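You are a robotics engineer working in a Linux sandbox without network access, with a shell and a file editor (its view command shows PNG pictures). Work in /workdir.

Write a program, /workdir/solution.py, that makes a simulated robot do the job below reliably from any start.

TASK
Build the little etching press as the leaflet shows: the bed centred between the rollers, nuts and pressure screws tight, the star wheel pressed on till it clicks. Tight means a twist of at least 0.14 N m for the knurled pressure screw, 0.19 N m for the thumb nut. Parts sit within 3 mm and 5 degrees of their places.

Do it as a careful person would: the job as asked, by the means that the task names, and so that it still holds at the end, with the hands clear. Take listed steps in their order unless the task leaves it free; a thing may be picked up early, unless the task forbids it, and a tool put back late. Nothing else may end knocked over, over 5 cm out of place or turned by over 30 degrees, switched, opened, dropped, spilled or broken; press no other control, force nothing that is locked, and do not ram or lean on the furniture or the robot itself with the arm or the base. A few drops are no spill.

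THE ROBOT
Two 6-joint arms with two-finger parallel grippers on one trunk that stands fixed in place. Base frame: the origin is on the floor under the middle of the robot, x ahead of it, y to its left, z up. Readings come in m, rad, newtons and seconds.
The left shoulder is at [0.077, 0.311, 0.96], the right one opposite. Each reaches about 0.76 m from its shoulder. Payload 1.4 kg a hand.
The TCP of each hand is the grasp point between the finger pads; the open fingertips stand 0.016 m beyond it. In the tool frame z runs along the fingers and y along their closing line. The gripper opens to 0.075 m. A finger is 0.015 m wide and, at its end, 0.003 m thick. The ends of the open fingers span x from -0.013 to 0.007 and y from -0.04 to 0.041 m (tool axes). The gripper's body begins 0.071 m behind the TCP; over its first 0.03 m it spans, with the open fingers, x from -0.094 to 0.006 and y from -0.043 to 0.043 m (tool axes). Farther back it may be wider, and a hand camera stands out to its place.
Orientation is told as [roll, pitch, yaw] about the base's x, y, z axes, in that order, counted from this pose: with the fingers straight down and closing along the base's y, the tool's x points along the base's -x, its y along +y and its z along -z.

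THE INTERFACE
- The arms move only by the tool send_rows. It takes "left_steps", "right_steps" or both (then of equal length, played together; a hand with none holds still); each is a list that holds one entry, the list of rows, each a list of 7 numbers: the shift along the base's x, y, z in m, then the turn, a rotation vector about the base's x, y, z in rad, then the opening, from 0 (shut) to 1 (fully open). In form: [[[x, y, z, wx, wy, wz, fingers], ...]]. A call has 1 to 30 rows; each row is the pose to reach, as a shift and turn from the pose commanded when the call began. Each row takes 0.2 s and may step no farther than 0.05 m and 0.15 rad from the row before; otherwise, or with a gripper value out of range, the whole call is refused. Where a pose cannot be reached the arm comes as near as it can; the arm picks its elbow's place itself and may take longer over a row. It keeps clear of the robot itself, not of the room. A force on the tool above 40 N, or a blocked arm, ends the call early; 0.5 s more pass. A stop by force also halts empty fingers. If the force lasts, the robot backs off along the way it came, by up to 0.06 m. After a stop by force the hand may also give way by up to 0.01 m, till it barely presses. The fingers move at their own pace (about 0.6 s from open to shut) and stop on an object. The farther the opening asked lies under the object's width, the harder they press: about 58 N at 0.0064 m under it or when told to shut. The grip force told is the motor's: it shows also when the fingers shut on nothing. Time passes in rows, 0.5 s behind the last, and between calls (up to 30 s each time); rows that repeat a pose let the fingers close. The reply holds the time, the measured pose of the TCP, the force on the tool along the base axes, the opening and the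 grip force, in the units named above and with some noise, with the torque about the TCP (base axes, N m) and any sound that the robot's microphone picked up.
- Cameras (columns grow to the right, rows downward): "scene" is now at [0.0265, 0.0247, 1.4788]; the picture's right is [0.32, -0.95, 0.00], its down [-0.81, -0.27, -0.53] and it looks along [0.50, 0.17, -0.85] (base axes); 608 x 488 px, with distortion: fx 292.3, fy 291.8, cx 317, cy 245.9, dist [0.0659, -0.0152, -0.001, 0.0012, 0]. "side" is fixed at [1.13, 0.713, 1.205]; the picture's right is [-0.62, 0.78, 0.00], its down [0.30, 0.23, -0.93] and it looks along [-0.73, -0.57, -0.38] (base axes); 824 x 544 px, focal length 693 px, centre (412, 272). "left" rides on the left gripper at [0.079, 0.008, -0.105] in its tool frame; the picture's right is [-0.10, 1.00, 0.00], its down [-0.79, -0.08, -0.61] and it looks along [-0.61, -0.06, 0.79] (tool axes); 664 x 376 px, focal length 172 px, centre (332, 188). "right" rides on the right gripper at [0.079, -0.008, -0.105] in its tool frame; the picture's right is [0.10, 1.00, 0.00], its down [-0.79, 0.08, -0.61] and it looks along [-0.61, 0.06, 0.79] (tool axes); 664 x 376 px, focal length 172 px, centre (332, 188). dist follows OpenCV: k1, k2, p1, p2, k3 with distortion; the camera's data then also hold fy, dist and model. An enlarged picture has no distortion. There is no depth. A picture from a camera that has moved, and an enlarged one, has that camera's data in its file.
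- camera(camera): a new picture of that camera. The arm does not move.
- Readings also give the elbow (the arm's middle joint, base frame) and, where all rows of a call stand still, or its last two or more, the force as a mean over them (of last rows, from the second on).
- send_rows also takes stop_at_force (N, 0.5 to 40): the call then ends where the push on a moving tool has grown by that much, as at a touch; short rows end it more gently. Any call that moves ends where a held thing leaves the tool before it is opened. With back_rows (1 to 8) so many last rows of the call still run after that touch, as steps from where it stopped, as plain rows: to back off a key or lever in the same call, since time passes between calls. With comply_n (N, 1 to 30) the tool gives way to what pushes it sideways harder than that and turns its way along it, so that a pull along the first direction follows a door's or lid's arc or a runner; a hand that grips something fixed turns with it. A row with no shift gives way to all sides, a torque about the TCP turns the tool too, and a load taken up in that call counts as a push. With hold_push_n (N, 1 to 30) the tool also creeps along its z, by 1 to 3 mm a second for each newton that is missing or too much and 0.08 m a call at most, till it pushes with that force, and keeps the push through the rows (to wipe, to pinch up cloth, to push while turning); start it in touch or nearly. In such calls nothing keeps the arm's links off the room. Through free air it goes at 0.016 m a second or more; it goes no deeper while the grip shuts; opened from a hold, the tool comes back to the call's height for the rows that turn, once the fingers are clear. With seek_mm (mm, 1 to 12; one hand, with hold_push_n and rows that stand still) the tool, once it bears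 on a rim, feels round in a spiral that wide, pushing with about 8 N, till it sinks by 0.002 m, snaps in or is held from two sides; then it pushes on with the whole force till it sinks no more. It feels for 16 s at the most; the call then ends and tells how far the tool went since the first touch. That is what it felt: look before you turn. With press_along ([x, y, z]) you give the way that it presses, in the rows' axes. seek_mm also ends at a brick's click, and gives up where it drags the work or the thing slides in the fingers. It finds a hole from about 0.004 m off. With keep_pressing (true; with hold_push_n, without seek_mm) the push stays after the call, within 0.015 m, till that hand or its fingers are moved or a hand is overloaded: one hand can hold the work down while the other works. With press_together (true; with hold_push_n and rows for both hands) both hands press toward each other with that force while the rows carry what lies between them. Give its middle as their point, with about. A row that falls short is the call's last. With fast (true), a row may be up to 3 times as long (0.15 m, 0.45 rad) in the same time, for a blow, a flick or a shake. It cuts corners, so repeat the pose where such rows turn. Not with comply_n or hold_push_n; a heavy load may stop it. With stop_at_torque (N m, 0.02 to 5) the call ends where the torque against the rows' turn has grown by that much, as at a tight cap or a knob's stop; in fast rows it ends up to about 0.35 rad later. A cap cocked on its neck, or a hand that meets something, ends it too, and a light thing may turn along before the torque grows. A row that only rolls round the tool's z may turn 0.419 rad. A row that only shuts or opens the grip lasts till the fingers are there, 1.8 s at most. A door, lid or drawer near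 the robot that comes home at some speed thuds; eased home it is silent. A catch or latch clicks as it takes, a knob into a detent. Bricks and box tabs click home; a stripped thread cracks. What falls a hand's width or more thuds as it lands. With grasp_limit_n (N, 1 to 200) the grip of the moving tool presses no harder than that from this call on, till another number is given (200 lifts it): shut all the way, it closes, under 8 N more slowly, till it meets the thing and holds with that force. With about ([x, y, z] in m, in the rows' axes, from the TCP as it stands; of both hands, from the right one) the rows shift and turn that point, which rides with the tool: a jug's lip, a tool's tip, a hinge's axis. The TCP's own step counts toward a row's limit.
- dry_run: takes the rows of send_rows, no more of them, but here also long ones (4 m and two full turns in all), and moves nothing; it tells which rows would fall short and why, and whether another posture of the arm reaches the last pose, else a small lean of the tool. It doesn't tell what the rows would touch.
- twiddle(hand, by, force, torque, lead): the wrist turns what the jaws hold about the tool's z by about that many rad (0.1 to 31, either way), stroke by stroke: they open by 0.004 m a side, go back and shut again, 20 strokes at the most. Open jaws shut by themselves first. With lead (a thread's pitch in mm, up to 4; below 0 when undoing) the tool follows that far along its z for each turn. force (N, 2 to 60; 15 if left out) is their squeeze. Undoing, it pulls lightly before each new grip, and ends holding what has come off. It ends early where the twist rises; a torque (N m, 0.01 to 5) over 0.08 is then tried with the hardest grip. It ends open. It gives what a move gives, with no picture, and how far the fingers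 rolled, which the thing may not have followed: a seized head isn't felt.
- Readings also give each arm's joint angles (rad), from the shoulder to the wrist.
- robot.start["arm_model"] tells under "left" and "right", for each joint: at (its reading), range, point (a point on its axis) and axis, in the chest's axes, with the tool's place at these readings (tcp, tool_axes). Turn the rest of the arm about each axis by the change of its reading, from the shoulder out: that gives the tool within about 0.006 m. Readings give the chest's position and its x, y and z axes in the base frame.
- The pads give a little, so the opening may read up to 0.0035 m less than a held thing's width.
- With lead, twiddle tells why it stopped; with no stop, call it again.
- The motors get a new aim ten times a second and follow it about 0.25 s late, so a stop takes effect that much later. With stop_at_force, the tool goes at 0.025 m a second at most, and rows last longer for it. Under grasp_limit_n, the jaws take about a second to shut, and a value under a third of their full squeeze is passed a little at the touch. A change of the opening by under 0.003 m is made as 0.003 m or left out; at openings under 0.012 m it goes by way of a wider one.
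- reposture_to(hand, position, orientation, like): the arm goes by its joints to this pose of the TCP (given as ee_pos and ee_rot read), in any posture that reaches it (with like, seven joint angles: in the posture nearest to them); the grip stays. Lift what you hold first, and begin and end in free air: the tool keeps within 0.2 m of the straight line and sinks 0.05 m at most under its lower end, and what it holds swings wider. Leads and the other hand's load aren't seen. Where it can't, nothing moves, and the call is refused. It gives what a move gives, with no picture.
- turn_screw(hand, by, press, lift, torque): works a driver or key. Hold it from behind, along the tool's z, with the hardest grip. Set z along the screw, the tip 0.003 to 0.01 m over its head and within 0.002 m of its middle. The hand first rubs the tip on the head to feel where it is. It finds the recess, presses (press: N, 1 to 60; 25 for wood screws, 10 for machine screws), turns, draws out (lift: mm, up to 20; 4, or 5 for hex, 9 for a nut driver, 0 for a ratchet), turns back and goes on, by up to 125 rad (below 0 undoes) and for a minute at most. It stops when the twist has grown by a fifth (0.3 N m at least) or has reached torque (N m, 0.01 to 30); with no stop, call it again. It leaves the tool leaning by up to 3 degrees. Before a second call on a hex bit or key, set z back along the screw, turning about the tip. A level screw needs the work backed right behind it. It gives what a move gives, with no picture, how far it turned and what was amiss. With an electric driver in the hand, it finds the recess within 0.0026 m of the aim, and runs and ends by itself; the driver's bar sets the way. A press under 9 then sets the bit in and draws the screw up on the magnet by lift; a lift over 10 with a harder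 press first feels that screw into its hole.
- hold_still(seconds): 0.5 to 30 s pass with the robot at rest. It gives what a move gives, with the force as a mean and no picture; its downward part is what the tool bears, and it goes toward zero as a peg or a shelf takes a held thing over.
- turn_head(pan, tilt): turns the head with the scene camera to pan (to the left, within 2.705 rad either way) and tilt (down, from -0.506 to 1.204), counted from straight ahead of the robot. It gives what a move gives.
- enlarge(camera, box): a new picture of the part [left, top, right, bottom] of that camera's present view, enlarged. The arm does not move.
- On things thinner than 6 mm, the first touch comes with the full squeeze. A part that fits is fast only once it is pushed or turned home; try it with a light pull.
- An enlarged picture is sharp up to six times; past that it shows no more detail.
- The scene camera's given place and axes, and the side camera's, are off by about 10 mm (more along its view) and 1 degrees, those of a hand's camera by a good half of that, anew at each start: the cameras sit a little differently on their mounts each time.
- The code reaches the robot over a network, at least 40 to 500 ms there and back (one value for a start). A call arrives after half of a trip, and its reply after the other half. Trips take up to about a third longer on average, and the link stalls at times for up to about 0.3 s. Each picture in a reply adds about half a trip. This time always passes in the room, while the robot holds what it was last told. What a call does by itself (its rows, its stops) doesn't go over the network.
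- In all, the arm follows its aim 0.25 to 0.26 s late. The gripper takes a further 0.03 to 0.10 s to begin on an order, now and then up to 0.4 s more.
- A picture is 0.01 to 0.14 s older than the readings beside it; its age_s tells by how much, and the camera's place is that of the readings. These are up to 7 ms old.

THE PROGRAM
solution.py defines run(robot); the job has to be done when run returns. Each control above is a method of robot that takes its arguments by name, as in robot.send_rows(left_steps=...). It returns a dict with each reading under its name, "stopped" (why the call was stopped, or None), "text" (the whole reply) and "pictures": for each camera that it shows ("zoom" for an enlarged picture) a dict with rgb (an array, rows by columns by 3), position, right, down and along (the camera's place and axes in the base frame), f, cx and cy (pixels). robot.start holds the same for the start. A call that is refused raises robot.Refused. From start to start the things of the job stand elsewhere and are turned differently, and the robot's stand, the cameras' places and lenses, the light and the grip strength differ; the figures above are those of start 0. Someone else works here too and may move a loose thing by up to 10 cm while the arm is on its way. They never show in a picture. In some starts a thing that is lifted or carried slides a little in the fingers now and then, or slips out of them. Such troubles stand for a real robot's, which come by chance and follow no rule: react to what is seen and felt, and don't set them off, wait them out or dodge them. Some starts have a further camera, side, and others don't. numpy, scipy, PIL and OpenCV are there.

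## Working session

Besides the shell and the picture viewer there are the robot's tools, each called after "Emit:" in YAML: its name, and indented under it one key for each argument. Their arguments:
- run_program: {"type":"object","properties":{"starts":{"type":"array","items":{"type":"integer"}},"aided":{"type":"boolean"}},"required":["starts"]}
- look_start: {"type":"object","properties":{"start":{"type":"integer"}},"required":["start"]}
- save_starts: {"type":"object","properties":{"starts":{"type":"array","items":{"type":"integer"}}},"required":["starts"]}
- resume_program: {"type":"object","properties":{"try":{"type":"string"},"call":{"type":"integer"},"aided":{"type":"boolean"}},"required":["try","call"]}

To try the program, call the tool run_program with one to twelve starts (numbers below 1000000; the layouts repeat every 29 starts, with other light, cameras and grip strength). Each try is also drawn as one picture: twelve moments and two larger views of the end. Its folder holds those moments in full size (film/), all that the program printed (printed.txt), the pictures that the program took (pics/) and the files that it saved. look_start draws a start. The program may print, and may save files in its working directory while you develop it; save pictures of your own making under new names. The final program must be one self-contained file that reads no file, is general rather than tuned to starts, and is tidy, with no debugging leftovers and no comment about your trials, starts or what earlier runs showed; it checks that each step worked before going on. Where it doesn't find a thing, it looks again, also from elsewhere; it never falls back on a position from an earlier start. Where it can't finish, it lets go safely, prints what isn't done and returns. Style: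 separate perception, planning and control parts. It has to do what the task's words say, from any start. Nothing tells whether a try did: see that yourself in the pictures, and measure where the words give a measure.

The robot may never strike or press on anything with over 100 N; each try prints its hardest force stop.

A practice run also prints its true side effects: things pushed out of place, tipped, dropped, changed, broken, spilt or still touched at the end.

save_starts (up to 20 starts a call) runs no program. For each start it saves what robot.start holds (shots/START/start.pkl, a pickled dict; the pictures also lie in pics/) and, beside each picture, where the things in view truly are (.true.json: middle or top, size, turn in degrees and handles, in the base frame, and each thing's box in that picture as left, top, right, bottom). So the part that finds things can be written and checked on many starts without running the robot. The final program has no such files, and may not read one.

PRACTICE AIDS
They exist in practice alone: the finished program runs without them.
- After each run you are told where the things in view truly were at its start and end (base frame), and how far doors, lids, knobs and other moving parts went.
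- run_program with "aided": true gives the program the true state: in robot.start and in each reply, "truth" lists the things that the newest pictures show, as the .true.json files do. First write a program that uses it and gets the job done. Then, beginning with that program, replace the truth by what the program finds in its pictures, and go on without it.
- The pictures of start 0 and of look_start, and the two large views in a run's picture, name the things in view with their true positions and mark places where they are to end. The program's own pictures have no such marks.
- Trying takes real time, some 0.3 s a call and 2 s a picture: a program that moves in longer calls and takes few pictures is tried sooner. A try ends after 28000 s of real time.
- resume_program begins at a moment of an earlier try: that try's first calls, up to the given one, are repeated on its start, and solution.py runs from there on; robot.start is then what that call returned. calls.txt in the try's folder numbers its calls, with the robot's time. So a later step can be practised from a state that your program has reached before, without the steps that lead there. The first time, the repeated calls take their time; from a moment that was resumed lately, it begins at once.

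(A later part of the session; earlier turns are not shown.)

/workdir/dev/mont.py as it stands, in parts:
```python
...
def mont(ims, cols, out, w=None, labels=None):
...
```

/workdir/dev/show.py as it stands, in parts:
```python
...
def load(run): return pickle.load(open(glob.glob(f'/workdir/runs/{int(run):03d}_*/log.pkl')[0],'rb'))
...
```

```bash
cd /workdir && cat src/c_parts.py src/d_edges.py
```

```text
# ======================================================================================
# The kit and the gripper: shapes for seeing, solids for planning. Sizes are in mm.
# ======================================================================================
def stand_mesh():
    side = [(80, 14.5), (80, 23.5), (66, 33.6), (57.2, 51), (54, 79), (54, 149.7), (9.4, 149.7), (6.4, 146.7)]
    side += arc(0, 71.3, 6.4, 0, -60, 2)
    plate = prism(side + [(0, 64.9)] + [(-x, z) for x, z in side[::-1]], -7, 7, 0.9)
    window = prism(arc(30, 117.4, 11.1, 0, 180, 5) + arc(30, 71.5, 11.1, 180, 360, 5), -7, 7, 0.9, hole=True)
    stud = lathe([(2.9, 149.7), (2.9, 169), (1.9, 170)], 12)
    post = lathe([(4.8, 14.5), (4.8, 82.4)], 12)
    half = join(join(plate, window, window.at(mm(-60))).at(mm(0, 59) @ UPRIGHT), stud.at(mm(44, 59)),
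                stud.at(mm(-44, 59)), prism(rectangle(6, 46.2, 1.5, 1), 82.4, 88.9).at(mm(84)),
                post.at(mm(84, 34)), post.at(mm(84, -34)))
    return join(half, half.at(HALF_TURN), prism(rectangle(112, 66, 6.7), 2.5, 14.5, 1.1))


def roller_mesh(end):
    return lathe([(5, -end), (5.8, 0.8 - end), (5.8, -50.1), (7.8, -50.1), (7.8, -45), (18, -45), (18, 45), (7.8, 45),
                  (7.8, 50.1), (5.8, 50.1), (5.8, 65.2), (5, 66)], 28).at(Z_TO_Y)


def bed_mesh():
    handle = prism(rectangle(5, 25, 1.5, 1), 5, 21.7, 1).at(mm(104))
    return join(prism(rectangle(110, 50.5, 3), 0, 5), handle, handle.at(HALF_TURN))


def block_mesh():
    side = [(4.6, 0), (5.9, 2), (5.9, 26), (4.6, 28)]
    web = prism(side + [(-x, z) for x, z in side[::-1]], -7.5, 7.5).at(UPRIGHT)
    flange = prism(rectangle(13, 2), 3, 25, 0.8).at(mm(0, 9.5))
    return join(web, flange, flange.at(HALF_TURN))


def bridge_mesh():
    hole = lathe([(3.45, 0), (3.45, 11)], 14, hole=True)
    return join(prism(rectangle(55, 11, 4), 0, 11), hole.at(mm(44)), hole.at(mm(-44)),
                lathe([(9.5, 11), (9.5, 15.7)], 20), lathe([(4.3, 11), (4.3, 15.7)], 16, hole=True))


def nut_mesh():
    return join(lathe([(7.6, 0), (7.6, 5), (13.1, 5), (13.1, 15)], 28), lathe([(3.07, 0), (3.07, 15)], 14, hole=True))


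def screw_mesh():
    return lathe([(3, 0), (3.9, 1), (3.9, 17.5), (7.8, 17.5), (7.8, 20.5), (3.9, 20.5), (3.9, 38.7), (14.7, 38.7),
                  (14.7, 51)], 28)


def wheel_mesh():
    spoke = join(lathe([(3.5, 12), (3.5, 50.5)], 10).at(Z_TO_X), ball(7.75).at(mm(54.5))).at(mm(0, 0, 7.5))
    return join(lathe([(13, 0.5), (13, 25), (11, 27)], 24), *(spoke.at(m) for m in turns(4)))


def cradle_mesh():
    top = [(70, 14), (50, 14), (38, 2), (26, 14)]
    rail = prism([(70, 0)] + top + [(-x, z) for x, z in top[::-1]] + [(-70, 0)], -5, 5).at(mm(0, 36) @ UPRIGHT)
    return join(rail, rail.at(HALF_TURN), prism(rectangle(10, 31), 0, 6))


def fingers_mesh(width):
    stations = ((-61.5, -90.4, 21.6), (-52.6, -88.4, 20.7), (-46.6, -70.9, 18.9), (-38.6, -52.4, 16),
                (-28.6, -44.2, 12.4), (-18.6, -35.8, 8.7), (-8.6, -27.3, 5.9), (1.4, -18.8, 4.9),
                (11.9, -6.1, 3.6), (13.4, -3.7, 2.6))
    halves = []
    for way in (1, -1):
        rings = []
        for z, back, thickness in stations:
            front, inner = 5.6 + 0.0143 * (13.4 - z), 500 * width - 0.2 + 0.05 * (13.4 - z)
            ring = [(front, inner + thickness), (back, inner + thickness), (back, inner), (front, inner)]
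            rings.append([(x / 1000, way * y / 1000, z / 1000) for x, y in ring[::way]])
        halves.append(loft(rings))
    both = join(*halves)
    low = both.ends[:, :, 2].min(1) > -0.055
    return Mesh(both.corners, both.normals, both.signs, both.ends[low], both.sides[low], both.sharp[low] & False)


def gripper_screen(width):
    return join(fingers_mesh(width), prism(rectangle(50, 45), -140, -62).at(mm(-44))).without_edges()


def turns(count, axis=2):
    return pose(axis_turn(axis, np.arange(count) * 2 * math.pi / count))


def box(x, y, z, radius=0.0, frame=np.eye(4)):
    """A solid from the ranges of its core along x, y, z, grown by radius across z."""
    spans = np.array([x, y, z], float) / 1000
    return frame @ shift(*spans.mean(1)), np.ptp(spans, axis=1) / 2, radius / 1000


def rod(radius, low, high, frame=np.eye(4)):
    return box((0, 0), (0, 0), (low, high), radius, frame)


def both_ways(*solids):
    return [(m @ frame, half, radius) for frame, half, radius in solids for m in turns(2)]


PINCH = np.array([0.001, 0.0, 0.007])


def pinches(points, yaws, tilts, rolls=(0,)):
    """Tool poses that bring the middle of the fingertips to a point (mm) at the angles given (degrees)."""
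    yaw, tilt, roll = (a.ravel() * DEG for a in np.meshgrid(yaws, tilts, rolls, indexing="ij"))
    axes = rot_z(yaw) @ rot_x(roll) @ rot_y(-tilt) @ FINGERS_DOWN
    return np.concatenate([pose(axes, np.array(point) / 1000 - axes @ PINCH) for point in points])


class Kind:
    """What is known of a sort of part: alike are the turns that leave it the same, axis the one it is
    round about, grasps the tool poses that hold it and width the opening at which they do."""

    def __init__(self, name, mesh, solids, colour=None, alike=turns(2), axis=None, grasps=None, width=0):
        self.name, self.mesh, self.solids, self.colour, self.alike, self.axis = name, mesh, solids, colour, alike, axis
        self.grasps, self.width = grasps, width / 1000
        corners = mesh.corners.reshape(-1, 3)
        self.middle = (corners.min(0) + corners.max(0)) / 2
        self.radius = float(np.linalg.norm(corners - self.middle, axis=1).max())


TILTS = np.arange(-10, 51, 5)
ROLLER_GRASPS = pinches([(0, y, 3) for y in range(-16, 17, 4)], (90, -90), np.arange(15, 41, 5))
STAND = Kind("stand", stand_mesh(), both_ways(
    box((-54, 54), (52, 66), (0, 150)), box((-80, 80), (52, 66), (0, 34)), box((78, 90), (-46, 46), (0, 89)),
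    rod(3, 150, 170, mm(44, 59)), rod(3, 150, 170, mm(-44, 59))) + [box((-112, 112), (-66, 66), (0, 15))], "green")
DRIVE_ROLLER = Kind("long drive roller", roller_mesh(90.3), [rod(18, -45, 45, Z_TO_Y), rod(6, -90, 66, Z_TO_Y)],
                    "steel", turns(48, 1), 1, ROLLER_GRASPS, 36)
PRESSURE_ROLLER = Kind("short pressure roller", roller_mesh(66), [rod(18, -45, 45, Z_TO_Y), rod(6, -66, 66, Z_TO_Y)],
                       "steel", np.concatenate([turns(48, 1), HALF_TURN @ turns(48, 1)]), 1, ROLLER_GRASPS, 36)
BED = Kind("bed", bed_mesh(), [box((-110, 110), (-50, 50), (0, 5))] + both_ways(box((99, 109), (-25, 25), (0, 22))),
           "brown", grasps=pinches([(-104, 0, 19)], (90, -90), TILTS), width=10)
BLOCK = Kind("bearing block", block_mesh(), [box((-13, 13), (-11.5, 11.5), (0, 28))], "brass",
             grasps=pinches([(0, 0, 24.5)], (0,), TILTS), width=23)
BRIDGE = Kind("bridge", bridge_mesh(), [box((-51, 51), (-7, 7), (0, 11), 4), rod(9.5, 0, 16)], "red",
              grasps=pinches([(x, 0, 11.5) for x in (0, -22, -44)], (0,), TILTS), width=22)
NUT = Kind("thumb nut", nut_mesh(), [rod(13, 5, 15), rod(7.6, 0, 5)], "brass", turns(36), 2,
           pinches([(0, 0, 12)], (0,), TILTS), 26)
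SCREW = Kind("pressure screw", screw_mesh(), [rod(14.7, 39, 51), rod(4, 0, 39), rod(8, 17, 21)], "black", turns(36), 2,
             pinches([(0, 0, 45)], (0,), TILTS), 29)
WHEEL = Kind("star wheel", wheel_mesh(), [rod(13, 0, 27)] + both_ways(
    rod(3.5, 0, 50, mm(0, 0, 7.5) @ Z_TO_X), rod(3.5, 0, 50, mm(0, 0, 7.5) @ Z_TO_Y),
    rod(7.7, 0, 15.5, mm(54.5)), rod(7.7, 0, 15.5, mm(0, 54.5))), "green", turns(36), 2,
    pinches([(0, 0, 24)], (0,), TILTS), 26)
HOLDER = Kind("screw holder", prism(rectangle(52, 22, 3.5, 2), 0, 19.5), [box((-52, 52), (-22, 22), (0, 20))])
CRADLE = Kind("roller cradle", cradle_mesh(),
              both_ways(box((-70, 70), (31, 41), (0, 14))) + [box((-10, 10), (-31, 31), (0, 6))])
# ======================================================================================
# Perception: pictures, and fitting a mesh to the edges in them
# ======================================================================================
class View:
    """A picture without distortion and the pose that its camera is said to have."""

    def __init__(self, picture):
        self.rgb = np.ascontiguousarray(picture["rgb"])
        self.f, self.centre = float(picture["f"]), np.array([picture["cx"], picture["cy"]], float) - 0.5
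        axes = np.column_stack([picture["right"], picture["down"], picture["along"]])
        self.told = pose(Rotation.from_matrix(axes).as_matrix(), picture["position"])
        self.size = np.array(self.rgb.shape[1::-1])
        self._tones = {}

    def tones(self, blur):
        """The picture on a scale that gives dark and light parts a like contrast."""
        if blur not in self._tones:
            smooth = cv2.GaussianBlur(self.rgb.astype(np.float32), (0, 0), blur)
            self._tones[blur] = np.log(smooth + 30)
        return self._tones[blur]

    def project(self, points):
        return points[..., :2] / np.maximum(points[..., 2:], 1e-3) * self.f + self.centre

    def rays(self, pixels):
        xy = (np.asarray(pixels, float) - self.centre) / self.f
        return np.concatenate([xy, np.ones(xy.shape[:-1] + (1,))], -1)

    def holds(self, pixels, border=0):
        return ((pixels >= border) & (pixels <= self.size - 1 - border)).all(-1)


def hidden(points, mesh, slack=0.0008):
    """Which points lie behind the mesh; both are given in the camera's frame."""
    front = ((mesh.normals * mesh.corners[:, 0]).sum(1) < 0) & (mesh.corners[:, :, 2].max(1) > 0.005)
    a, b, c = mesh.corners[front].transpose(1, 0, 2)
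    volume = (np.cross(a, b) * c).sum(1)
    solid = np.abs(volume) > 1e-14
    a, b, c, volume, signs = a[solid], b[solid], c[solid], volume[solid, None], mesh.signs[front][solid]
    nearer = (points * (1 - slack / np.linalg.norm(points, axis=1, keepdims=True)) + [3e-6, 2e-6, 0])
    nearer = nearer.astype(np.float32)
    u, v, w = (nearer @ (np.cross(p, q) / volume).astype(np.float32).T for p, q in ((b, c), (c, a), (a, b)))
    return ((u > 0) & (v > 0) & (w > 0) & (u + v + w > 1)) @ signs.astype(np.float32) > 0.5


class Outline:
    """Points on the visible edges of a mesh at a pose in the camera's frame."""

    def __init__(self, view, mesh, placed, screen=None, most=500):
        local = mesh.at(placed)
        sight = local.ends.mean(1)
        facing = -(local.sides * sight[:, None]).sum(2) / np.linalg.norm(sight, axis=1, keepdims=True)
        rim = (facing[:, 0] > 0) != (facing[:, 1] > 0)
        shown = np.flatnonzero((rim | (mesh.sharp & (facing.min(1) > 0))) & (local.ends[:, :, 2].min(1) > 0.02))
        pixels = view.project(local.ends[shown])
        lengths = np.minimum(np.linalg.norm(pixels[:, 1] - pixels[:, 0], axis=1), 1500)
        run = np.r_[0, np.cumsum(lengths)]
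        solid = local if screen is None else join(local, screen)
        spacing = max(3.0, run[-1] / (6 * most))
        marks = np.arange(spacing / 2, run[-1], spacing)
        k = np.searchsorted(run, marks, side="right") - 1
        share = ((marks - run[k]) / lengths[k])[:, None]
        ends = mesh.ends[shown[k]]
        points = ends[:, 0] + share * (ends[:, 1] - ends[:, 0])
        seen = apply(placed, points)
        keep = np.flatnonzero(view.holds(view.project(seen), 4))
        keep = keep[::max(1, len(keep) // (2 * most))]
        keep = keep[~hidden(seen[keep], solid)]
        along = (pixels[k, 1] - pixels[k, 0])[keep] / lengths[k][keep, None]
        self.points, self.across = points[keep], np.c_[-along[:, 1], along[:, 0]]
        self.edge, self.share, self.rim = shown[k][keep], share[keep], rim[shown[k]][keep]
        self.pixels = view.project(seen[keep])

    def __len__(self):
        return len(self.points)


EDGE_FAINT, EDGE_CLEAR = 0.012, 0.06


def edge_profiles(view, pixels, across, span, blur):
    """The strength of the colour change along each point's normal, at offsets -span .. span."""
    offsets = np.arange(-span - 1, span + 2, dtype=np.float32)
    grid = pixels[:, None] + across[:, None] * offsets[:, None]
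    along = np.c_[across[:, 1], -across[:, 0]][:, None]
    colours = sum(cv2.remap(view.tones(blur), (grid + s * along).astype(np.float32), None, cv2.INTER_LINEAR,
                            borderMode=cv2.BORDER_REPLICATE) for s in (-1.5, 0, 1.5)) / 3
    return np.linalg.norm(colours[:, 2:] - colours[:, :-2], axis=2) / 2


def nearest_edges(view, pixels, across, reach):
    """For each point the offset of the likeliest edge about reach pixels around it, and its clearness."""
    span = int(2.5 * reach + 2)
    strength = edge_profiles(view, pixels, across, span, 0.9 if reach < 5 else 1.4)
    before, here, after = strength[:, :-2], strength[:, 1:-1], strength[:, 2:]
    peak = (here >= before) & (here > after) & (here > EDGE_FAINT)
    offsets = np.arange(-span + 1, span) + 0.5 * (before - after) / np.minimum(before - 2 * here + after, -1e-6)
    clearness = peak * here / (here + EDGE_CLEAR)
    best = (clearness * np.exp(-0.5 * (np.clip(offsets, -span, span) / reach) ** 2)).argmax(1)
    rows = np.arange(len(best))
    return np.clip(offsets[rows, best], -span, span), clearness[rows, best]


class Fit:
    """A pose in the camera's frame, how well the picture bears it out, and how firmly it is fixed."""

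    def __init__(self, placed, score=0.0, count=0, information=None):
        self.placed, self.score, self.count, self.information = placed, score, count, information


def refine(view, mesh, placed, screen=None, reaches=(6, 3, 2, 1.5), prior=None, most=500):
    """Draws the pose to the picture's edges. prior is a pose and the information (6 x 6) about it."""
    centre, belief = prior or (placed, np.diag(1 / np.array([0.03] * 3 + [0.3] * 3) ** 2))
    for reach in reaches:
        outline = Outline(view, mesh, placed, screen, most)
        if len(outline) < 12:
            return Fit(placed)
        offsets, clearness = nearest_edges(view, outline.pixels, outline.across, reach)
        goal = (outline.pixels * outline.across).sum(1) + offsets
        noise = max(0.4 * reach, 0.6) * math.sqrt(max(len(outline) / 40, 1))
        for _ in range(3):
            seen = apply(placed, outline.points)
            miss = goal - (view.project(seen) * outline.across).sum(1)
            slope = np.c_[outline.across, -(outline.across * seen[:, :2]).sum(1) / seen[:, 2]]
            slope = (slope * view.f / seen[:, 2:]) @ placed[:3, :3]
            jacobian = np.c_[slope, np.cross(outline.points, slope)]
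            weighted = jacobian.T * (clearness / (1 + (miss / (0.6 * reach)) ** 2) / noise ** 2)
            information = weighted @ jacobian
            pull = weighted @ miss + belief @ pose_twist(inverse(placed) @ centre)
            placed = placed @ twist_pose(np.linalg.solve(information + belief, pull))
    agreement = np.minimum(clearness / 0.35, 1) * np.exp(-0.5 * (miss / 1.0) ** 2)
    return Fit(placed, float(agreement.mean()), len(outline), information)


def oriented_edges(view, step):
    """Eight maps, shrunk by step, of how clear an edge of each direction is at each place."""
    key = ("oriented", step)
    if key not in view._tones:
        tones = view.tones(max(0.9, 0.45 * step))[::step, ::step]
        dx, dy = (cv2.Sobel(tones, -1, i, 1 - i, ksize=3) / 8 for i in (1, 0))
        xx, xy, yy = (dx * dx).sum(2), (dx * dy).sum(2), (dy * dy).sum(2)
        strength, direction = np.sqrt(xx + yy), 0.5 * np.arctan2(2 * xy, xx - yy)
        clearness = strength ** 2 / (strength ** 2 + EDGE_CLEAR ** 2)
        view._tones[key] = np.stack([clearness * (np.cos(direction - k * math.pi / 8) ** 6 - 0.2)
                                     for k in range(8)])
    return view._tones[key]


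def slide(view, mesh, placed, radius, screen=None):
    """The best sideways shift of a pose, within radius pixels, and its score."""
    outline = Outline(view, mesh, placed, screen, 120)
    if len(outline) < 12:
        return placed, -1.0
    extent = np.ptp(outline.pixels, axis=0).max()
    step = int(np.clip(extent / 70, 1, 4))
    span = int(radius / step) + 1
    maps = np.pad(oriented_edges(view, step), ((0, 0), (span, span + 1), (span, span + 1)))
    bins = np.round(np.arctan2(outline.across[:, 1], outline.across[:, 0]) * 8 / math.pi).astype(int) % 8
    cells = np.round(outline.pixels / step).astype(int)
    total = sum(maps[k, v:v + 2 * span + 1, u:u + 2 * span + 1] for k, (u, v) in zip(bins, cells)) / len(outline)
    v, u = np.unravel_index(total.argmax(), total.shape)
    middle = outline.pixels.mean(0)
    before, after = view.rays([middle, middle + step * np.array([u - span, v - span])])
    return pose(rot(turn_onto(before, after))) @ placed, float(total.max())


def search(view, mesh, guesses, radius, screen=None, prior=None, tries=3):
    """The best fit from several guesses, each of which may be radius metres off sideways.

    prior, if given, makes a prior for refine from a pose."""
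    slid = sorted((slide(view, mesh, g, radius * view.f / g[2, 3], screen) for g in guesses), key=lambda s: -s[1])
    fits = [refine(view, mesh, placed, screen, (6, 4, 3, 2, 1.5, 1.5), prior and prior(placed))
            for placed, _ in slid[:tries]]
    return max(fits, key=lambda fit: fit.score)
```

```bash
cd /workdir && cat src/e_calibration.py src/h_room.py src/k_arm.py; cat dev/core.py dev/layouts.py dev/show.py dev/mont.py; cat solution.py
```

```text
# ======================================================================================
# Perception: where the arms and the cameras truly are
# ======================================================================================
def variances(*spreads):
    return np.diag(np.concatenate([np.ravel(s) for s in spreads]) ** 2)


ARM_SPREAD = [0.008, 0.012, 0.015, 0.06, 0.025, 0.06] + [0.005] * 3 + [0.012] * 3 + [0.003] * 3 + [0.015] * 3
CAMERA_PLAY = {"scene": variances([0.0002] * 3, [0.0004] * 3), "hand": variances([0.0008] * 3, [0.003] * 3)}


class Calibration:
    """A Kalman filter over the errors of both arms and of the three cameras, and over the stand's pose."""
    SLOTS = {"left": slice(0, 18), "right": slice(18, 36), "scene": slice(36, 42), "stand": slice(42, 46)}

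    def __init__(self, start):
        self.mounts = {hand: inverse(read_pose(start, hand)) @ View(start["pictures"][hand]).told for hand in HANDS}
        self.state = np.zeros(46)
        self.covariance = variances(ARM_SPREAD, ARM_SPREAD, [0.01, 0.01, 0.015], [0.018] * 3, np.zeros(4))

    def _slot(self, name, state):
        return (self.state if state is None else state)[self.SLOTS[name]]

    def chain(self, hand, state=None):
        errors = self._slot(hand, state)
        return Chain(hand, errors[:6].copy(), errors[12:])

    def mount(self, hand, state=None):
        return self.mounts[hand] @ twist_pose(self._slot(hand, state)[6:12])

    def posture(self, hand, told):
        """The joint readings that go with the pose told for a hand's camera."""
        return joint_angles(hand, told @ inverse(self.mounts[hand]))

    def camera(self, name, told, state=None):
        if name == "scene":
            return told @ twist_pose(self._slot(name, state))
        return self.chain(name, state).tool(self.posture(name, told)) @ self.mount(name, state)

    def stand(self, state=None):
        return flat_pose(*self._slot("stand", state))

    def doubt_stand(self, spreads, at=None):
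        """Widens what is believed of the stand's x, y, z and yaw, about a new pose if one is given."""
        slot = self.SLOTS["stand"]
        if at is not None:
            self.state[slot] = np.r_[at[:3, 3], wrap(yaw_of(at), math.pi)]
        self.covariance[slot, slot] += variances(spreads)

    def pin_stand(self):
        """Takes the stand's present pose as the frame that all later errors are counted in."""
        slot, p = self.SLOTS["stand"], self.covariance
        self.covariance = p - p[:, slot] @ np.linalg.pinv(p[slot, slot]) @ p[slot]

    def foresee(self, predict, play, state=None):
        """The pose in a camera's frame that predict makes of the state, its slopes and its covariance."""
        state = self.state if state is None else state
        placed = predict(state)
        back = inverse(placed)
        changes = np.array([back @ predict(state + 1e-6 * e) for e in np.eye(len(state))]) / 1e-6
        slopes = changes[:, (0, 1, 2, 2, 0, 1), (3, 3, 3, 1, 2, 0)].T
        return placed, slopes, slopes @ self.covariance @ slopes.T + adjoint(back) @ play @ adjoint(back).T

    def absorb(self, predict, play, fit):
        """Takes in a fit that was made under the prior from foresee."""
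        state = self.state
        for _ in range(3):
            placed, slopes, spread = self.foresee(predict, play, state)
            gain = self.covariance @ slopes.T @ np.linalg.inv(spread)
            state = self.state + gain @ (pose_twist(inverse(placed) @ fit.placed) + slopes @ (state - self.state))
        left = np.linalg.inv(np.linalg.inv(spread) + fit.information)
        self.state, self.covariance = state, self.covariance - gain @ (spread - left) @ gain.T
# ======================================================================================
# Planning: how much room the arm has
# ======================================================================================
def finger_balls():
    """Balls (x, y, z, radius in mm) that fill a finger whose inner face is at y = 0."""
    heights, backs, halves = (-52, -39, -19, 1, 14.4), (-92, -60, -38, -19, -5), (10.5, 8, 4.4, 2.5, 1.6)
    balls = []
    for z in (14.4, 10, 5, -1, -8, -17, -27, -39, -52):
        radius, back = np.interp(z, heights, halves), np.interp(z, heights, backs)
        count = int((7 - back) / max(2 * radius, 6.5)) + 1
        balls += [(x, radius + 0.05 * (14 - z), z, radius) for x in np.linspace(back + radius, 7 - radius, count)]
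    return np.array(balls) / 1000


FINGER_BALLS = finger_balls()
BODY_BALLS = np.array([(x, y, -77, 11) for x in np.linspace(-81, -6, 6) for y in (-34, 34)]
                      + [(x, y, -77, 11) for x in (-81, -6) for y in (-17, 0, 17)]
                      + [(-44, 0, z, 34) for z in (-100, -135, -170)] + [(-76, 0, -100, 19)]
                      + [(x, 3, -120, 9) for x in np.linspace(-2, 62, 6)] + [(87, 9, -119, 22)]) / 1000
LINK_BALLS = ((2, np.array([(x, 0, 60, 42) for x in (60, 110, 160, 205, 245)]) / 1000),
              (3, np.array([(0, 0, -37, 42)]) / 1000))


def hand_balls(hand, width):
    one = FINGER_BALLS + [0, width / 2, 0, 0]
    return np.concatenate([one, one * [1, -1, 1, 1], BODY_BALLS * [1, side_of(hand), 1, 1]])


def solid_balls(solids):
    """Balls that roughly fill the solids."""
    balls = []
    for frame, half, grown in solids:
        half = half + [grown, grown, 0]
        radius = max(half.min(), 0.006)
        lines = [np.linspace(-1, 1, int(h / radius) + 1) * (h - radius) if h > radius else [0] for h in half]
        balls += [np.r_[apply(frame, p), radius] for p in itertools.product(*lines)]
    return np.array(balls)


def placed_solids(kind, at):
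    return [(at @ frame, half, grown) for frame, half, grown in kind.solids]


def gaps(points, solid):
    frame, half, grown = solid
    over = np.abs((points - frame[:3, 3]) @ frame[:3, :3]) - half
    across = np.hypot(*np.maximum(over[:, :2], 0).T) + np.minimum(over[:, :2].max(1), 0) - grown
    return np.hypot(np.maximum(across, 0), np.maximum(over[:, 2], 0)) + np.minimum(np.maximum(across, over[:, 2]), 0)


class Room:
    """The table's height and the solids on it."""
    FAR = 0.03

    def __init__(self, table, solids):
        self.table, self.solids = table, solids

    def gap(self, centres, radii):
        """For each set of balls the least gap to a solid, up to FAR."""
        points, radii = centres.reshape(-1, 3), np.broadcast_to(radii, centres.shape[:-1]).ravel()
        least = np.full(len(points), self.FAR)
        low, high = points.min(0) - 0.07, points.max(0) + 0.07
        for solid in self.solids:
            frame, half, grown = solid
            extent = np.abs(frame[:3, :3]) @ (half + [grown, grown, 0])
            if (frame[:3, 3] + extent < low).any() or (frame[:3, 3] - extent > high).any():
                continue
            near = np.flatnonzero(points[:, 2] - radii < frame[2, 3] + extent[2] + self.FAR)
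            least[near] = np.minimum(least[near], gaps(points[near], solid) - radii[near])
        return least.reshape(centres.shape[:-1]).min(-1)

    def clearance(self, chain, q, balls):
        """For each posture the gap of the arm, with these balls on its tool, to the solids and to the table."""
        links = chain.links(q)
        groups = [(links[-1], balls)] + [(links[k], some) for k, some in LINK_BALLS]
        centres = np.concatenate([apply(m, some[:, :3]) for m, some in groups], -2)
        radii = np.concatenate([some[:, 3] for _, some in groups])
        return self.gap(centres, radii), (centres[..., 2] - radii).min(-1) - self.table

    def ease(self, chain, tools, width, way):
        """From 0 (impossible) to 1: how freely the hand gets to each tool pose by the shift way, backwards."""
        flat = tools.reshape(-1, 4, 4)
        steps = [moved(flat, way * share) for share in (0, 0.25, 0.6, 1)]
        postures = [chain.joints(m) for m in steps]
        result = np.clip(np.min([chain.margin(q) for q in postures], 0) / 0.25, 0, 1) ** 0.5
        for q in postures:
            left = np.flatnonzero(result > 0)
            if len(left):
                beside, under = self.clearance(chain, q[left], hand_balls(chain.hand, width))
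                result[left] = np.minimum(result[left], np.clip(beside / 0.005, 0, 1) * (under > 0.0005))
        return result.reshape(tools.shape[:-2])

    def route(self, chain, start, goal, balls):
        """Postures from start to goal, over the things on the table."""
        best = None
        for height in self.table + np.array([0, 0.08, 0.14, 0.2, 0.24, 0.28, 0.32]):
            path = densified(chain, [start, raised(chain, start, height), raised(chain, goal, height), goal], 0.008)
            gap = np.minimum(*self.clearance(chain, path, balls))
            run = np.arange(len(path)) * 0.008
            wanted = np.minimum(0.022, np.minimum(gap[0] + 0.25 * run, gap[-1] + 0.25 * run[::-1])) - 0.002
            spare = (gap - wanted).min()
            if best is None or spare > best[0] + 0.001:
                best = spare, path
            if spare >= 0:
                break
        return best[1]


def raised(chain, q, height):
    """The posture with the tool lifted to a height, drawn in and leaning outward as far as that takes."""
    tool = chain.tool(q)
    if tool[2, 3] >= height:
        return q
    outward = rot_z(chain.bearing(tool[:3, 3]))
    lean, back = (a.ravel() for a in np.meshgrid(np.arange(5) * 0.12, np.arange(25) * 0.01))
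    places = np.r_[tool[:2, 3], height] - back[:, None] * outward[:, 0]
    postures = chain.joints(pose(outward @ rot_y(-lean) @ outward.T @ tool[:3, :3], places))
    return postures[np.argmin(back + 0.15 * lean + 10 * np.maximum(0.08 - chain.margin(postures), 0))]


def path_lengths(chain, path):
    """The length run up to each posture; a turn of the tool by 3 rad counts as 1 m."""
    tools = chain.tool(path)
    distance, angle = apart(tools[:-1], tools[1:])
    return np.r_[0, np.cumsum(np.maximum(distance, angle / 3) + 1e-9)]


def resampled(path, run, marks):
    return np.stack([np.interp(marks, run, joint) for joint in np.transpose(path)], -1)


def densified(chain, postures, step):
    """Evenly spaced postures on the straight lines, in joint space, through those given."""
    fine = resampled(postures, np.arange(len(postures)), np.linspace(0, len(postures) - 1, 20 * len(postures) - 19))
    run = path_lengths(chain, fine)
    return resampled(fine, run, np.linspace(0, run[-1], int(run[-1] / step) + 2))
# ======================================================================================
# Control: one soft arm with friction in its joints
# ======================================================================================
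FULL_OPENING = 0.075
STIFFNESS = np.array([80.0, 80.0, 80.0, 10.0, 10.0, 10.0])
FRICTION_LAG = np.array([0.007, 0.021, 0.017, 0.016, 0.012, 0.011])
SCATTER = np.array([0.0025, 0.004, 0.0045, 0.0035, 0.0025, 0.002])
JOINT_SETS = [np.array(chosen) for chosen in itertools.product((False, True), repeat=6)][1:]


class Arm:
    """Follows postures. Each aim leads its posture by the joint's friction and by what the load bends it."""

    def __init__(self, robot, hand, calibration):
        self.robot, self.hand, self.calibration = robot, hand, calibration
        self.band, self.bias = FRICTION_LAG.copy(), np.zeros(6)
        self.load = np.zeros(3), 0.0
        self._read(robot.start)
        self.command, self.opening = read_pose(robot.start, hand), self.width

    def _read(self, reply):
        self.reply, self.q = reply, joint_angles(self.hand, read_pose(reply, self.hand))
        self.width = reply[self.hand + "_gripper_width"]
        self.force, self.moment = (np.array(reply[self.hand + key]) for key in ("_contact_force", "_moment"))

    @property
    def chain(self):
        return self.calibration.chain(self.hand)

    @property
    def tool(self):
        return self.chain.tool(self.q)

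    def _play(self, poses, openings, **options):
        """Sends commanded poses as rows; tells whether all of them ran."""
        rows, last = [], self.command
        for m, opening in zip(poses, openings):
            distance, angle = apart(last, m)
            count = int(max(distance / 0.049, angle / 0.147)) + 1
            rows += [(step, opening) for step in between(last, m, np.arange(1, count + 1) / count)]
            last = m
        for first in range(0, len(rows), 30):
            batch, origin = rows[first:first + 30], self.command
            steps = [np.r_[m[:3, 3] - origin[:3, 3], rotvec(m[:3, :3] @ origin[:3, :3].T),
                           np.clip(opening / FULL_OPENING, 0, 1)].tolist() for m, opening in batch]
            self._read(self.robot.send_rows(**{self.hand + "_steps": [steps]}, **options))
            self.command, self.opening = batch[-1]
            if self.reply["stopped"]:
                self.command = read_pose(self.reply, self.hand)
                return False
        return True

    def bend(self, q, point, force, moment=(0, 0, 0)):
        """How far the aims must lead for the tool to exert this force at a point of its own, and this moment."""
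        return self.chain.jacobian(q, point).T @ np.r_[force, moment] / STIFFNESS

    def follow(self, postures, opening=None, lead=0.0, free=True, hold=1, **options):
        """Goes through the postures, one a row. lead is added to the aims; free means that nothing is touched."""
        postures = np.array(list(postures) + [postures[-1]] * hold)
        ways, way, anchor = [], np.zeros(6), self.q
        for q in postures:
            going = np.abs(q - anchor) > 0.0012
            way, anchor = np.where(going, np.sign(q - anchor), way), np.where(going, q, anchor)
            ways.append(way)
        point, weight = self.load
        sag = np.array([self.bend(q, point, weight * EZ) for q in postures]) if weight else 0.0
        lead = np.concatenate([lead, np.repeat(lead[-1:], hold, 0)]) if np.ndim(lead) == 2 else lead
        aims = np.clip(postures + self.bias + self.band * np.array(ways) + sag + lead,
                       JOINT_LOW - [0, 0, 0.06, 0, 0, 0], JOINT_HIGH)
        opening = self.opening if opening is None else opening
        ran = self._play(tool_pose(self.hand, aims), np.broadcast_to(opening, len(aims)), **options)
        if ran and free:
            short = np.clip(postures[-1] - self.q, -0.012, 0.012)
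            self.bias += 0.3 * short * np.abs(way)
            self.band = np.clip(self.band + 0.08 * short * way, 0.5 * FRICTION_LAG, 2 * FRICTION_LAG)
        return ran

    def glide(self, path, pace=0.04, **options):
        """Goes along a path at up to pace metres a row, easing in and out."""
        path = np.array(path)
        run = path_lengths(self.chain, path)
        count = int(run[-1] / pace) + 3
        speeds = np.minimum(np.minimum(np.arange(1, count + 1) / 2, np.arange(count, 0, -1) / 4), 1)
        while speeds.sum() * pace < run[-1]:
            speeds = np.insert(speeds, np.argmax(speeds), 1)
        return self.follow(resampled(path, run, run[-1] * np.cumsum(speeds) / speeds.sum()), **options)

    def straight(self, goal, pace=0.015, **options):
        path = self.chain.joints(between(self.tool, goal, np.linspace(0, 1, 9)))
        return self.glide(np.clip(path, JOINT_LOW, JOINT_HIGH), pace, **options)

    def nudge(self, goal, point, slack):
        """One correction toward a tool pose by those joints that help more than their scatter harms.

        slack tells how much each of the point's shifts and the tool's turns matters; false if none helps."""
        now = self.tool
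        error = slack @ np.r_[apply(goal, point) - apply(now, point), rotvec(goal[:3, :3] @ now[:3, :3].T)]
        slopes = slack @ self.chain.jacobian(self.q, point)
        best = max(error @ error, 1.0) * 0.9, None
        for chosen in JOINT_SETS:
            some, step = slopes[:, chosen], np.zeros(6)
            step[chosen] = np.linalg.solve(some.T @ some + np.eye(chosen.sum()) / 0.05 ** 2, some.T @ error)
            cost = ((error - slopes @ step) ** 2).sum() + 0.5 * ((some * SCATTER[chosen]) ** 2).sum()
            if cost < best[0] and np.abs(step[chosen]).min() > 0.0013:
                best = cost, step
        if error @ error < 1 or best[1] is None:
            return False
        self.follow([self.q + 0.6 * best[1], self.q + best[1]])
        return True

    def settle(self, goal, point, slack, tries=5):
        for _ in range(tries):
            if not self.nudge(goal, point, slack):
                break

    def set_fingers(self, opening, **options):
        """Moves the fingers while the joints rest."""
        rows = int(abs(opening - self.width) / 0.02) + 2
        return self.follow([self.q] * rows, opening, free=False, hold=0, **options)


def slackness(shifts, turns_, axes=np.eye(3)):
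    """Weights for nudge from the errors (mm, degrees) that may stay along and about the axes."""
    sizes = np.r_[np.array(shifts) / 1000, np.array(turns_) * DEG]
    return np.kron(np.eye(2), axes[:3, :3].T) / sizes[:, None]
import glob as _g
for _f in ['_head']+sorted(__import__('os').path.basename(f)[:-3] for f in _g.glob('/workdir/src/[a-z]_*.py')):
    exec(compile(open(f'/workdir/src/{_f}.py').read(),f'/workdir/src/{_f}.py','exec'))
def draw(view,mesh,placed,screen=None,im=None,col=(0,255,255),scale=1):
    if im is None: im=cv2.resize(view.rgb[...,::-1],None,fx=scale,fy=scale,interpolation=cv2.INTER_CUBIC)
    scale=im.shape[1]/view.size[0]
    o=Outline(view,mesh,placed,screen,1500)
    for u,v in (o.pixels+.5)*scale-.5: cv2.circle(im,(int(u*16),int(v*16)),8,col,-1,cv2.LINE_AA,4)
    return im
from core import *; import json,glob
KIND={'press stand':STAND,'long drive roller':DRIVE_ROLLER,'short pressure roller':PRESSURE_ROLLER,'press bed':BED,'bearing block':BLOCK,'bridge':BRIDGE,'knurled pressure screw':SCREW,'thumb nut':NUT,'star wheel':WHEEL,'roller cradle':CRADLE,'screw holder':HOLDER}
def from_truth(T):
    out=[];cr=[t for t in T if t['name']=='roller cradle'];sc=[t for t in T if 'pressure screw' in t['name']]
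    ro=[t for t in T if t['name'].endswith(' roller')]
    for t in T:
        k=KIND.get(t['name']);x,y,z=t['centre'];a=t['yaw']*DEG
        if k is None or k is HOLDER: continue
        if k is STAND: m=flat_pose(x,y,.74,a%math.pi-math.pi/2)
        elif k.axis==1:
            a=wrap(cr[0]['yaw']*DEG+math.pi/2,math.pi) if cr else 0;m=flat_pose(x,y,z,a)@shift(*-k.middle)
        elif k is SCREW: m=flat_pose(x,y,.742,0)
        else: m=flat_pose(x,y,.74,a+math.pi/2)
        out.append((k,m))
    if len(sc)==2:
        a,b=(np.array(t['centre']) for t in sc);out.append((HOLDER,flat_pose(*(a+b)[:2]/2,.74,math.atan2(*(a-b)[1::-1]))))
    return out
def layout(s):
    T=[]
    for f in sorted(glob.glob(f'/workdir/shots/{s%29}/pics/*.true.json')):
        T+=[t for t in json.load(open(f))['things'] if not any(u['name']==t['name'] and u['centre']==t['centre'] for u in T)]
    return from_truth(T)
import sys,pickle,cv2,glob
from mont import mont
def load(run): return pickle.load(open(glob.glob(f'/workdir/runs/{int(run):03d}_*/log.pkl')[0],'rb'))
if __name__=='__main__':
    L=load(sys.argv[1])
    if len(sys.argv)==2:
        print(' '.join(f"{i}:{p['cam']}/{p['tag']}/{p['f']:.0f}" for i,p in enumerate(L)))
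    else:
        I=[int(a) for a in sys.argv[4:]]
        mont([L[i]['rgb'][...,::-1].copy() for i in I],int(sys.argv[2]),'/workdir/dev/v/a.png',int(sys.argv[3]),I)
import sys, cv2, numpy as np
def mont(ims, cols, out, w=None, labels=None):
    ims=[cv2.imread(i) if isinstance(i,str) else i for i in ims]
    if w: ims=[cv2.resize(i,(w,int(i.shape[0]*w/i.shape[1])),interpolation=cv2.INTER_AREA if w<i.shape[1] else cv2.INTER_CUBIC) for i in ims]
    H=max(i.shape[0] for i in ims); W=max(i.shape[1] for i in ims)
    rows=(len(ims)+cols-1)//cols
    M=np.zeros((rows*H,cols*W,3),np.uint8)
    for k,i in enumerate(ims):
        r,c=divmod(k,cols); M[r*H:r*H+i.shape[0],c*W:c*W+i.shape[1]]=i
        if labels: cv2.putText(M,str(labels[k]),(c*W+4,r*H+16),0,0.5,(0,255,255),1)
    cv2.imwrite(out,M)
if __name__=='__main__':
    import os
    mont(sys.argv[4:],int(sys.argv[2]),sys.argv[1],int(sys.argv[3]),[os.path.basename(p)[:-4] for p in sys.argv[4:]])
import sys; sys.path.insert(0,'/workdir/dev')
from core import *
import pickle
def P(p,yaw=0,tilt=0,roll=0): return pose(rot_z(yaw*DEG)@rot_y(-tilt*DEG)@rot_x(roll*DEG)@FINGERS_DOWN,p)
def run(robot):
    cal=Calibration(robot.start);L=[]
    for h in HANDS:
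        a=Arm(robot,h,cal);s=side_of(h)
        a.glide(densified(a.chain,[a.q,a.chain.joints(P((.22,s*.52,1.03),s*55,15))],.01))
    r=robot.turn_head(pan=.1,tilt=1.0);print(r['pictures'].keys())
    p=robot.camera(camera='scene')['pictures']['scene'];L.append(p);v=View(p)
    for y in(-.33,.07,.47):
        pts=np.array([(x,y+dy,.74) for x in(.22,.85) for dy in(-.24,.24)]);u=v.project(apply(inverse(v.told),pts))
        L.append(robot.enlarge(camera='scene',box=[*map(float,np.maximum(u.min(0),0)),*map(float,np.minimum(u.max(0),v.size))])['pictures']['zoom'])
    pickle.dump(L,open('log.pkl','wb'))
```

```bash
cd /workdir && ls runs shots/0 shots/0/pics; cat shots/0/pics/*scene.true.json | head -c 5000; cat dev/p1.py dev/p3.py
```

```text
runs:
001_start0
004_start0
005_start0
006_start0
006_start10
007_start12
008_start12
009_start0
010_start0
010_start10
010_start3
011_start0
011_start5
012_start5
013_start5
014_start1
015_start13
015_start15
015_start18
015_start21
015_start23
015_start26
015_start4
015_start5

shots/0:
pics
start.pkl

shots/0/pics:
000_left.json
000_left.png
000_left.true.json
000_right.json
000_right.png
000_right.true.json
000_scene.json
000_scene.png
000_scene.true.json
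000_side.json
000_side.png
000_side.true.json
{"time_s": 0.0, "things": [{"name": "press stand", "centre": [0.424, 0.134, 0.825], "size": [0.132, 0.224, 0.17], "yaw": 95.0, "tilt": 0, "foot_top_z": [0.74, 0.91], "box": [290, 206, 355, 300]}, {"name": "long drive roller", "centre": [0.345, 0.425, 0.765], "size": [0.036, 0.036, 0.156], "yaw": 6.0, "tilt": 90, "foot_top_z": [0.747, 0.783], "box": [191, 236, 241, 260]}, {"name": "short pressure roller", "centre": [0.422, 0.432, 0.765], "size": [0.036, 0.036, 0.132], "yaw": 167.0, "tilt": 90, "foot_top_z": [0.747, 0.783], "box": [206, 217, 247, 238]}, {"name": "press bed", "centre": [0.495, 0.295, 0.751], "size": [0.101, 0.22, 0.022], "yaw": -90.0, "tilt": 0, "foot_top_z": [0.74, 0.762], "box": [249, 194, 307, 260]}, {"name": "bearing block", "centre": [0.317, -0.131, 0.754], "size": [0.023, 0.026, 0.028], "yaw": -45.0, "tilt": 0, "foot_top_z": [0.74, 0.767], "box": [402, 315, 419, 331]}, {"name": "bridge", "centre": [0.649, 0.407, 0.748], "size": [0.022, 0.11, 0.016], "yaw": -15.0, "tilt": 0, "foot_top_z": [0.74, 0.756], "box": [252, 172, 282, 191]}, {"name": "bearing block", "centre": [0.497, -0.239, 0.754], "size": [0.023, 0.026, 0.028], "yaw": -16.0, "tilt": 0, "foot_top_z": [0.74, 0.767], "box": [454, 268, 469, 282]}, {"name": "bridge", "centre": [0.523, 0.562, 0.748], "size": [0.022, 0.11, 0.016], "yaw": 83.0, "tilt": 0, "foot_top_z": [0.74, 0.756], "box": [193, 182, 219, 210]}, {"name": "knurled pressure screw", "centre": [0.611, -0.204, 0.768], "size": [0.029, 0.029, 0.051], "yaw": -98.0, "tilt": 0, "foot_top_z": [0.742, 0.793], "box": [449, 226, 463, 239]}, {"name": "thumb nut", "centre": [0.388, -0.128, 0.747], "size": [0.026, 0.026, 0.015], "yaw": -110.0, "tilt": 0, "foot_top_z": [0.74, 0.755], "box": [408, 293, 419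, 303]}, {"name": "thumb nut", "centre": [0.37, -0.072, 0.747], "size": [0.026, 0.026, 0.015], "yaw": -68.0, "tilt": 0, "foot_top_z": [0.74, 0.755], "box": [385, 292, 395, 302]}, {"name": "knurled pressure screw", "centre": [0.603, -0.263, 0.768], "size": [0.029, 0.029, 0.051], "yaw": -98.0, "tilt": 0, "foot_top_z": [0.742, 0.793], "box": [471, 234, 486, 247]}, {"name": "thumb nut", "centre": [0.426, -0.184, 0.747], "size": [0.026, 0.026, 0.015], "yaw": -81.0, "tilt": 0, "foot_top_z": [0.74, 0.755], "box": [431, 286, 442, 297]}, {"name": "thumb nut", "centre": [0.439, -0.259, 0.747], "size": [0.026, 0.026, 0.015], "yaw": -118.0, "tilt": 0, "foot_top_z": [0.74, 0.755], "box": [461, 291, 473, 302]}, {"name": "star wheel", "centre": [0.511, -0.046, 0.754], "size": [0.124, 0.124, 0.027], "yaw": -39.0, "tilt": 0, "foot_top_z": [0.74, 0.767], "box": [373, 235, 408, 268]}, {"name": "roller cradle", "centre": [0.384, 0.435, 0.747], "size": [0.082, 0.14, 0.014], "yaw": -94.0, "tilt": 0, "foot_top_z": [0.74, 0.754], "box": [194, 218, 246, 266]}]}from layouts import *;import time
SEATS=[(DRIVE_ROLLER,mm(0,0,70.7),.095),(BED,mm(0,0,88.9),.07),(PRESSURE_ROLLER,mm(0,0,111.9),.055)]+[(BLOCK,mm(0,y,117.7),.04) for y in(59,-59)]+[(BRIDGE,mm(0,y,149.7),.026) for y in(59,-59)]+[(NUT,mm(x,y,160.7),.016) for x in(44,-44) for y in(59,-59)]+[(SCREW,mm(0,y,145.7),.028) for y in(59,-59)]+[(WHEEL,mm(0,-68,70.7)@UPRIGHT,0)]
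t0=time.time()
for s in range(29):
    L=layout(s);S=[m for k,m in L if k is STAND][0];done=[];line=[]
    for k,seat,lift in SEATS:
        cands=[i for i,(kk,m) in enumerate(L) if kk is k]
        if not cands: line.append('?');continue
        G=k.alike[None]@k.grasps[:,None];way=EZ*lift if lift else -S[:3,1]*.03
        base=[x for kk,m in L for x in placed_solids(kk,m)]+done
        put={h:Room(.74,[x for kk,m in L if kk in(STAND,HOLDER,CRADLE) for x in placed_solids(kk,m)]+done).ease(h,S@seat@G,k.width+.008,way).max(1) for h in HANDS}
        take={(h,i):Room(.74,base).ease(h,L[i][1]@G,k.width+.016,EZ*.04).max(1) for h in HANDS for i in cands}
        (h,i),v=max(((key,np.minimum(t,put[key[0]]).max()) for key,t in take.items()),key=lambda x:x[1])
        if v>.15: line.append(f'{h[0].upper()}{min(int(v*10),9)}  ')
        else:
            i=max(cands,key=lambda i:max(take[h,i].max() for h in HANDS))
            f=lambda v:'l' if v[0]>.15 and v[1]<=.15 else 'r' if v[1]>.15 and v[0]<=.15 else 'b' if v[0]>.15 else '!'
            line.append(f([take[h,i].max() for h in HANDS])+'>'+f([put[h].max() for h in HANDS])+' ')
        L.pop(i);done+=placed_solids(k,S@seat)
    print(f'{s:2d} {S[0,3]:.2f} {S[1,3]:5.2f}',' '.join(line))
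print(time.time()-t0)
from layouts import *;import time
for s in range(29):
    L=layout(s);S=[m for k,m in L if k is STAND][0];line=[];done=[]
    for k,seat,lift in [(DRIVE_ROLLER,mm(0,0,76.7),.085)]:
        P=[m for kk,m in L if kk is k][0]
        G=k.alike[None]@k.grasps[:,None];h='left'
        put=Room(.74,placed_solids(STAND,S)).ease(h,S@seat@G,k.width+.008,EZ*lift)
        take=Room(.74,[x for kk,m in L for x in placed_solids(kk,m)]).ease(h,P@G,k.width+.016,EZ*.04)
        v=np.minimum(put.max(1),take.max(1));c=v.argmax()
        pr=Room(.74,placed_solids(STAND,S)).ease('right',S@seat@G,k.width+.008,EZ*lift).max()
        qt=joint_angles(h,P@G[c,take[c].argmax()]);qp=joint_angles(h,S@seat@G[c,put[c].argmax()])
        line.append(f'{v[c]:.2f} (take {take.max():.2f} put {put.max():.2f} R{pr:.2f}) y{c//12*4-16:3d} t{c%6*5+15} lean {wrap(take[c].argmax()*7.5,360):4.0f} {wrap(put[c].argmax()*7.5,360):4.0f} j6 {qt[5]/DEG:4.0f} {qp[5]/DEG:4.0f}')
    print(f'{s:2d} {S[0,3]:.2f} {S[1,3]:5.2f}',' | '.join(line))
```

View /workdir/start0/pics/000_scene.png

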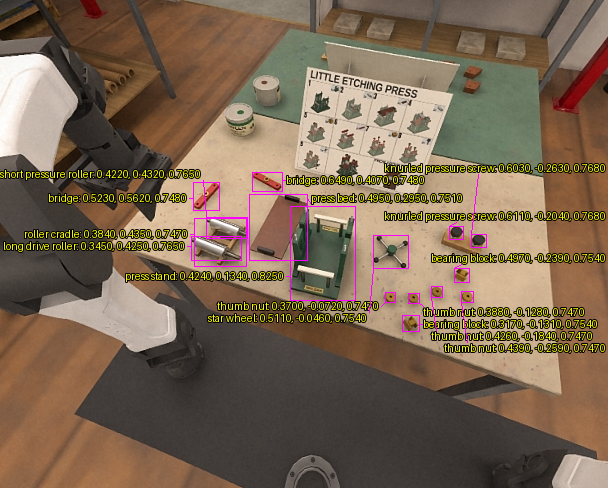

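```bash
cd /workdir/dev && python - <<'E'
import pickle
from mont import mont
L=pickle.load(open('/workdir/runs/015_start15/log.pkl','rb'))
print([ (p['f'],p['cx'],p['cy'],list(p.keys())) for p in L][:2])
mont([p['rgb'][...,::-1].copy() for p in L],2,'v/a.png',None,[0,1,2,3])
E
```

```text
[(263.3, 317.0, 245.9, ['position', 'right', 'down', 'along', 'f', 'cx', 'cy', 'fy', 'dist', 'model', 'age_s', 'rgb']), (720.0, -48.5, 187.7, ['position', 'right', 'down', 'along', 'f', 'cx', 'cy', 'age_s', 'rgb'])]
```

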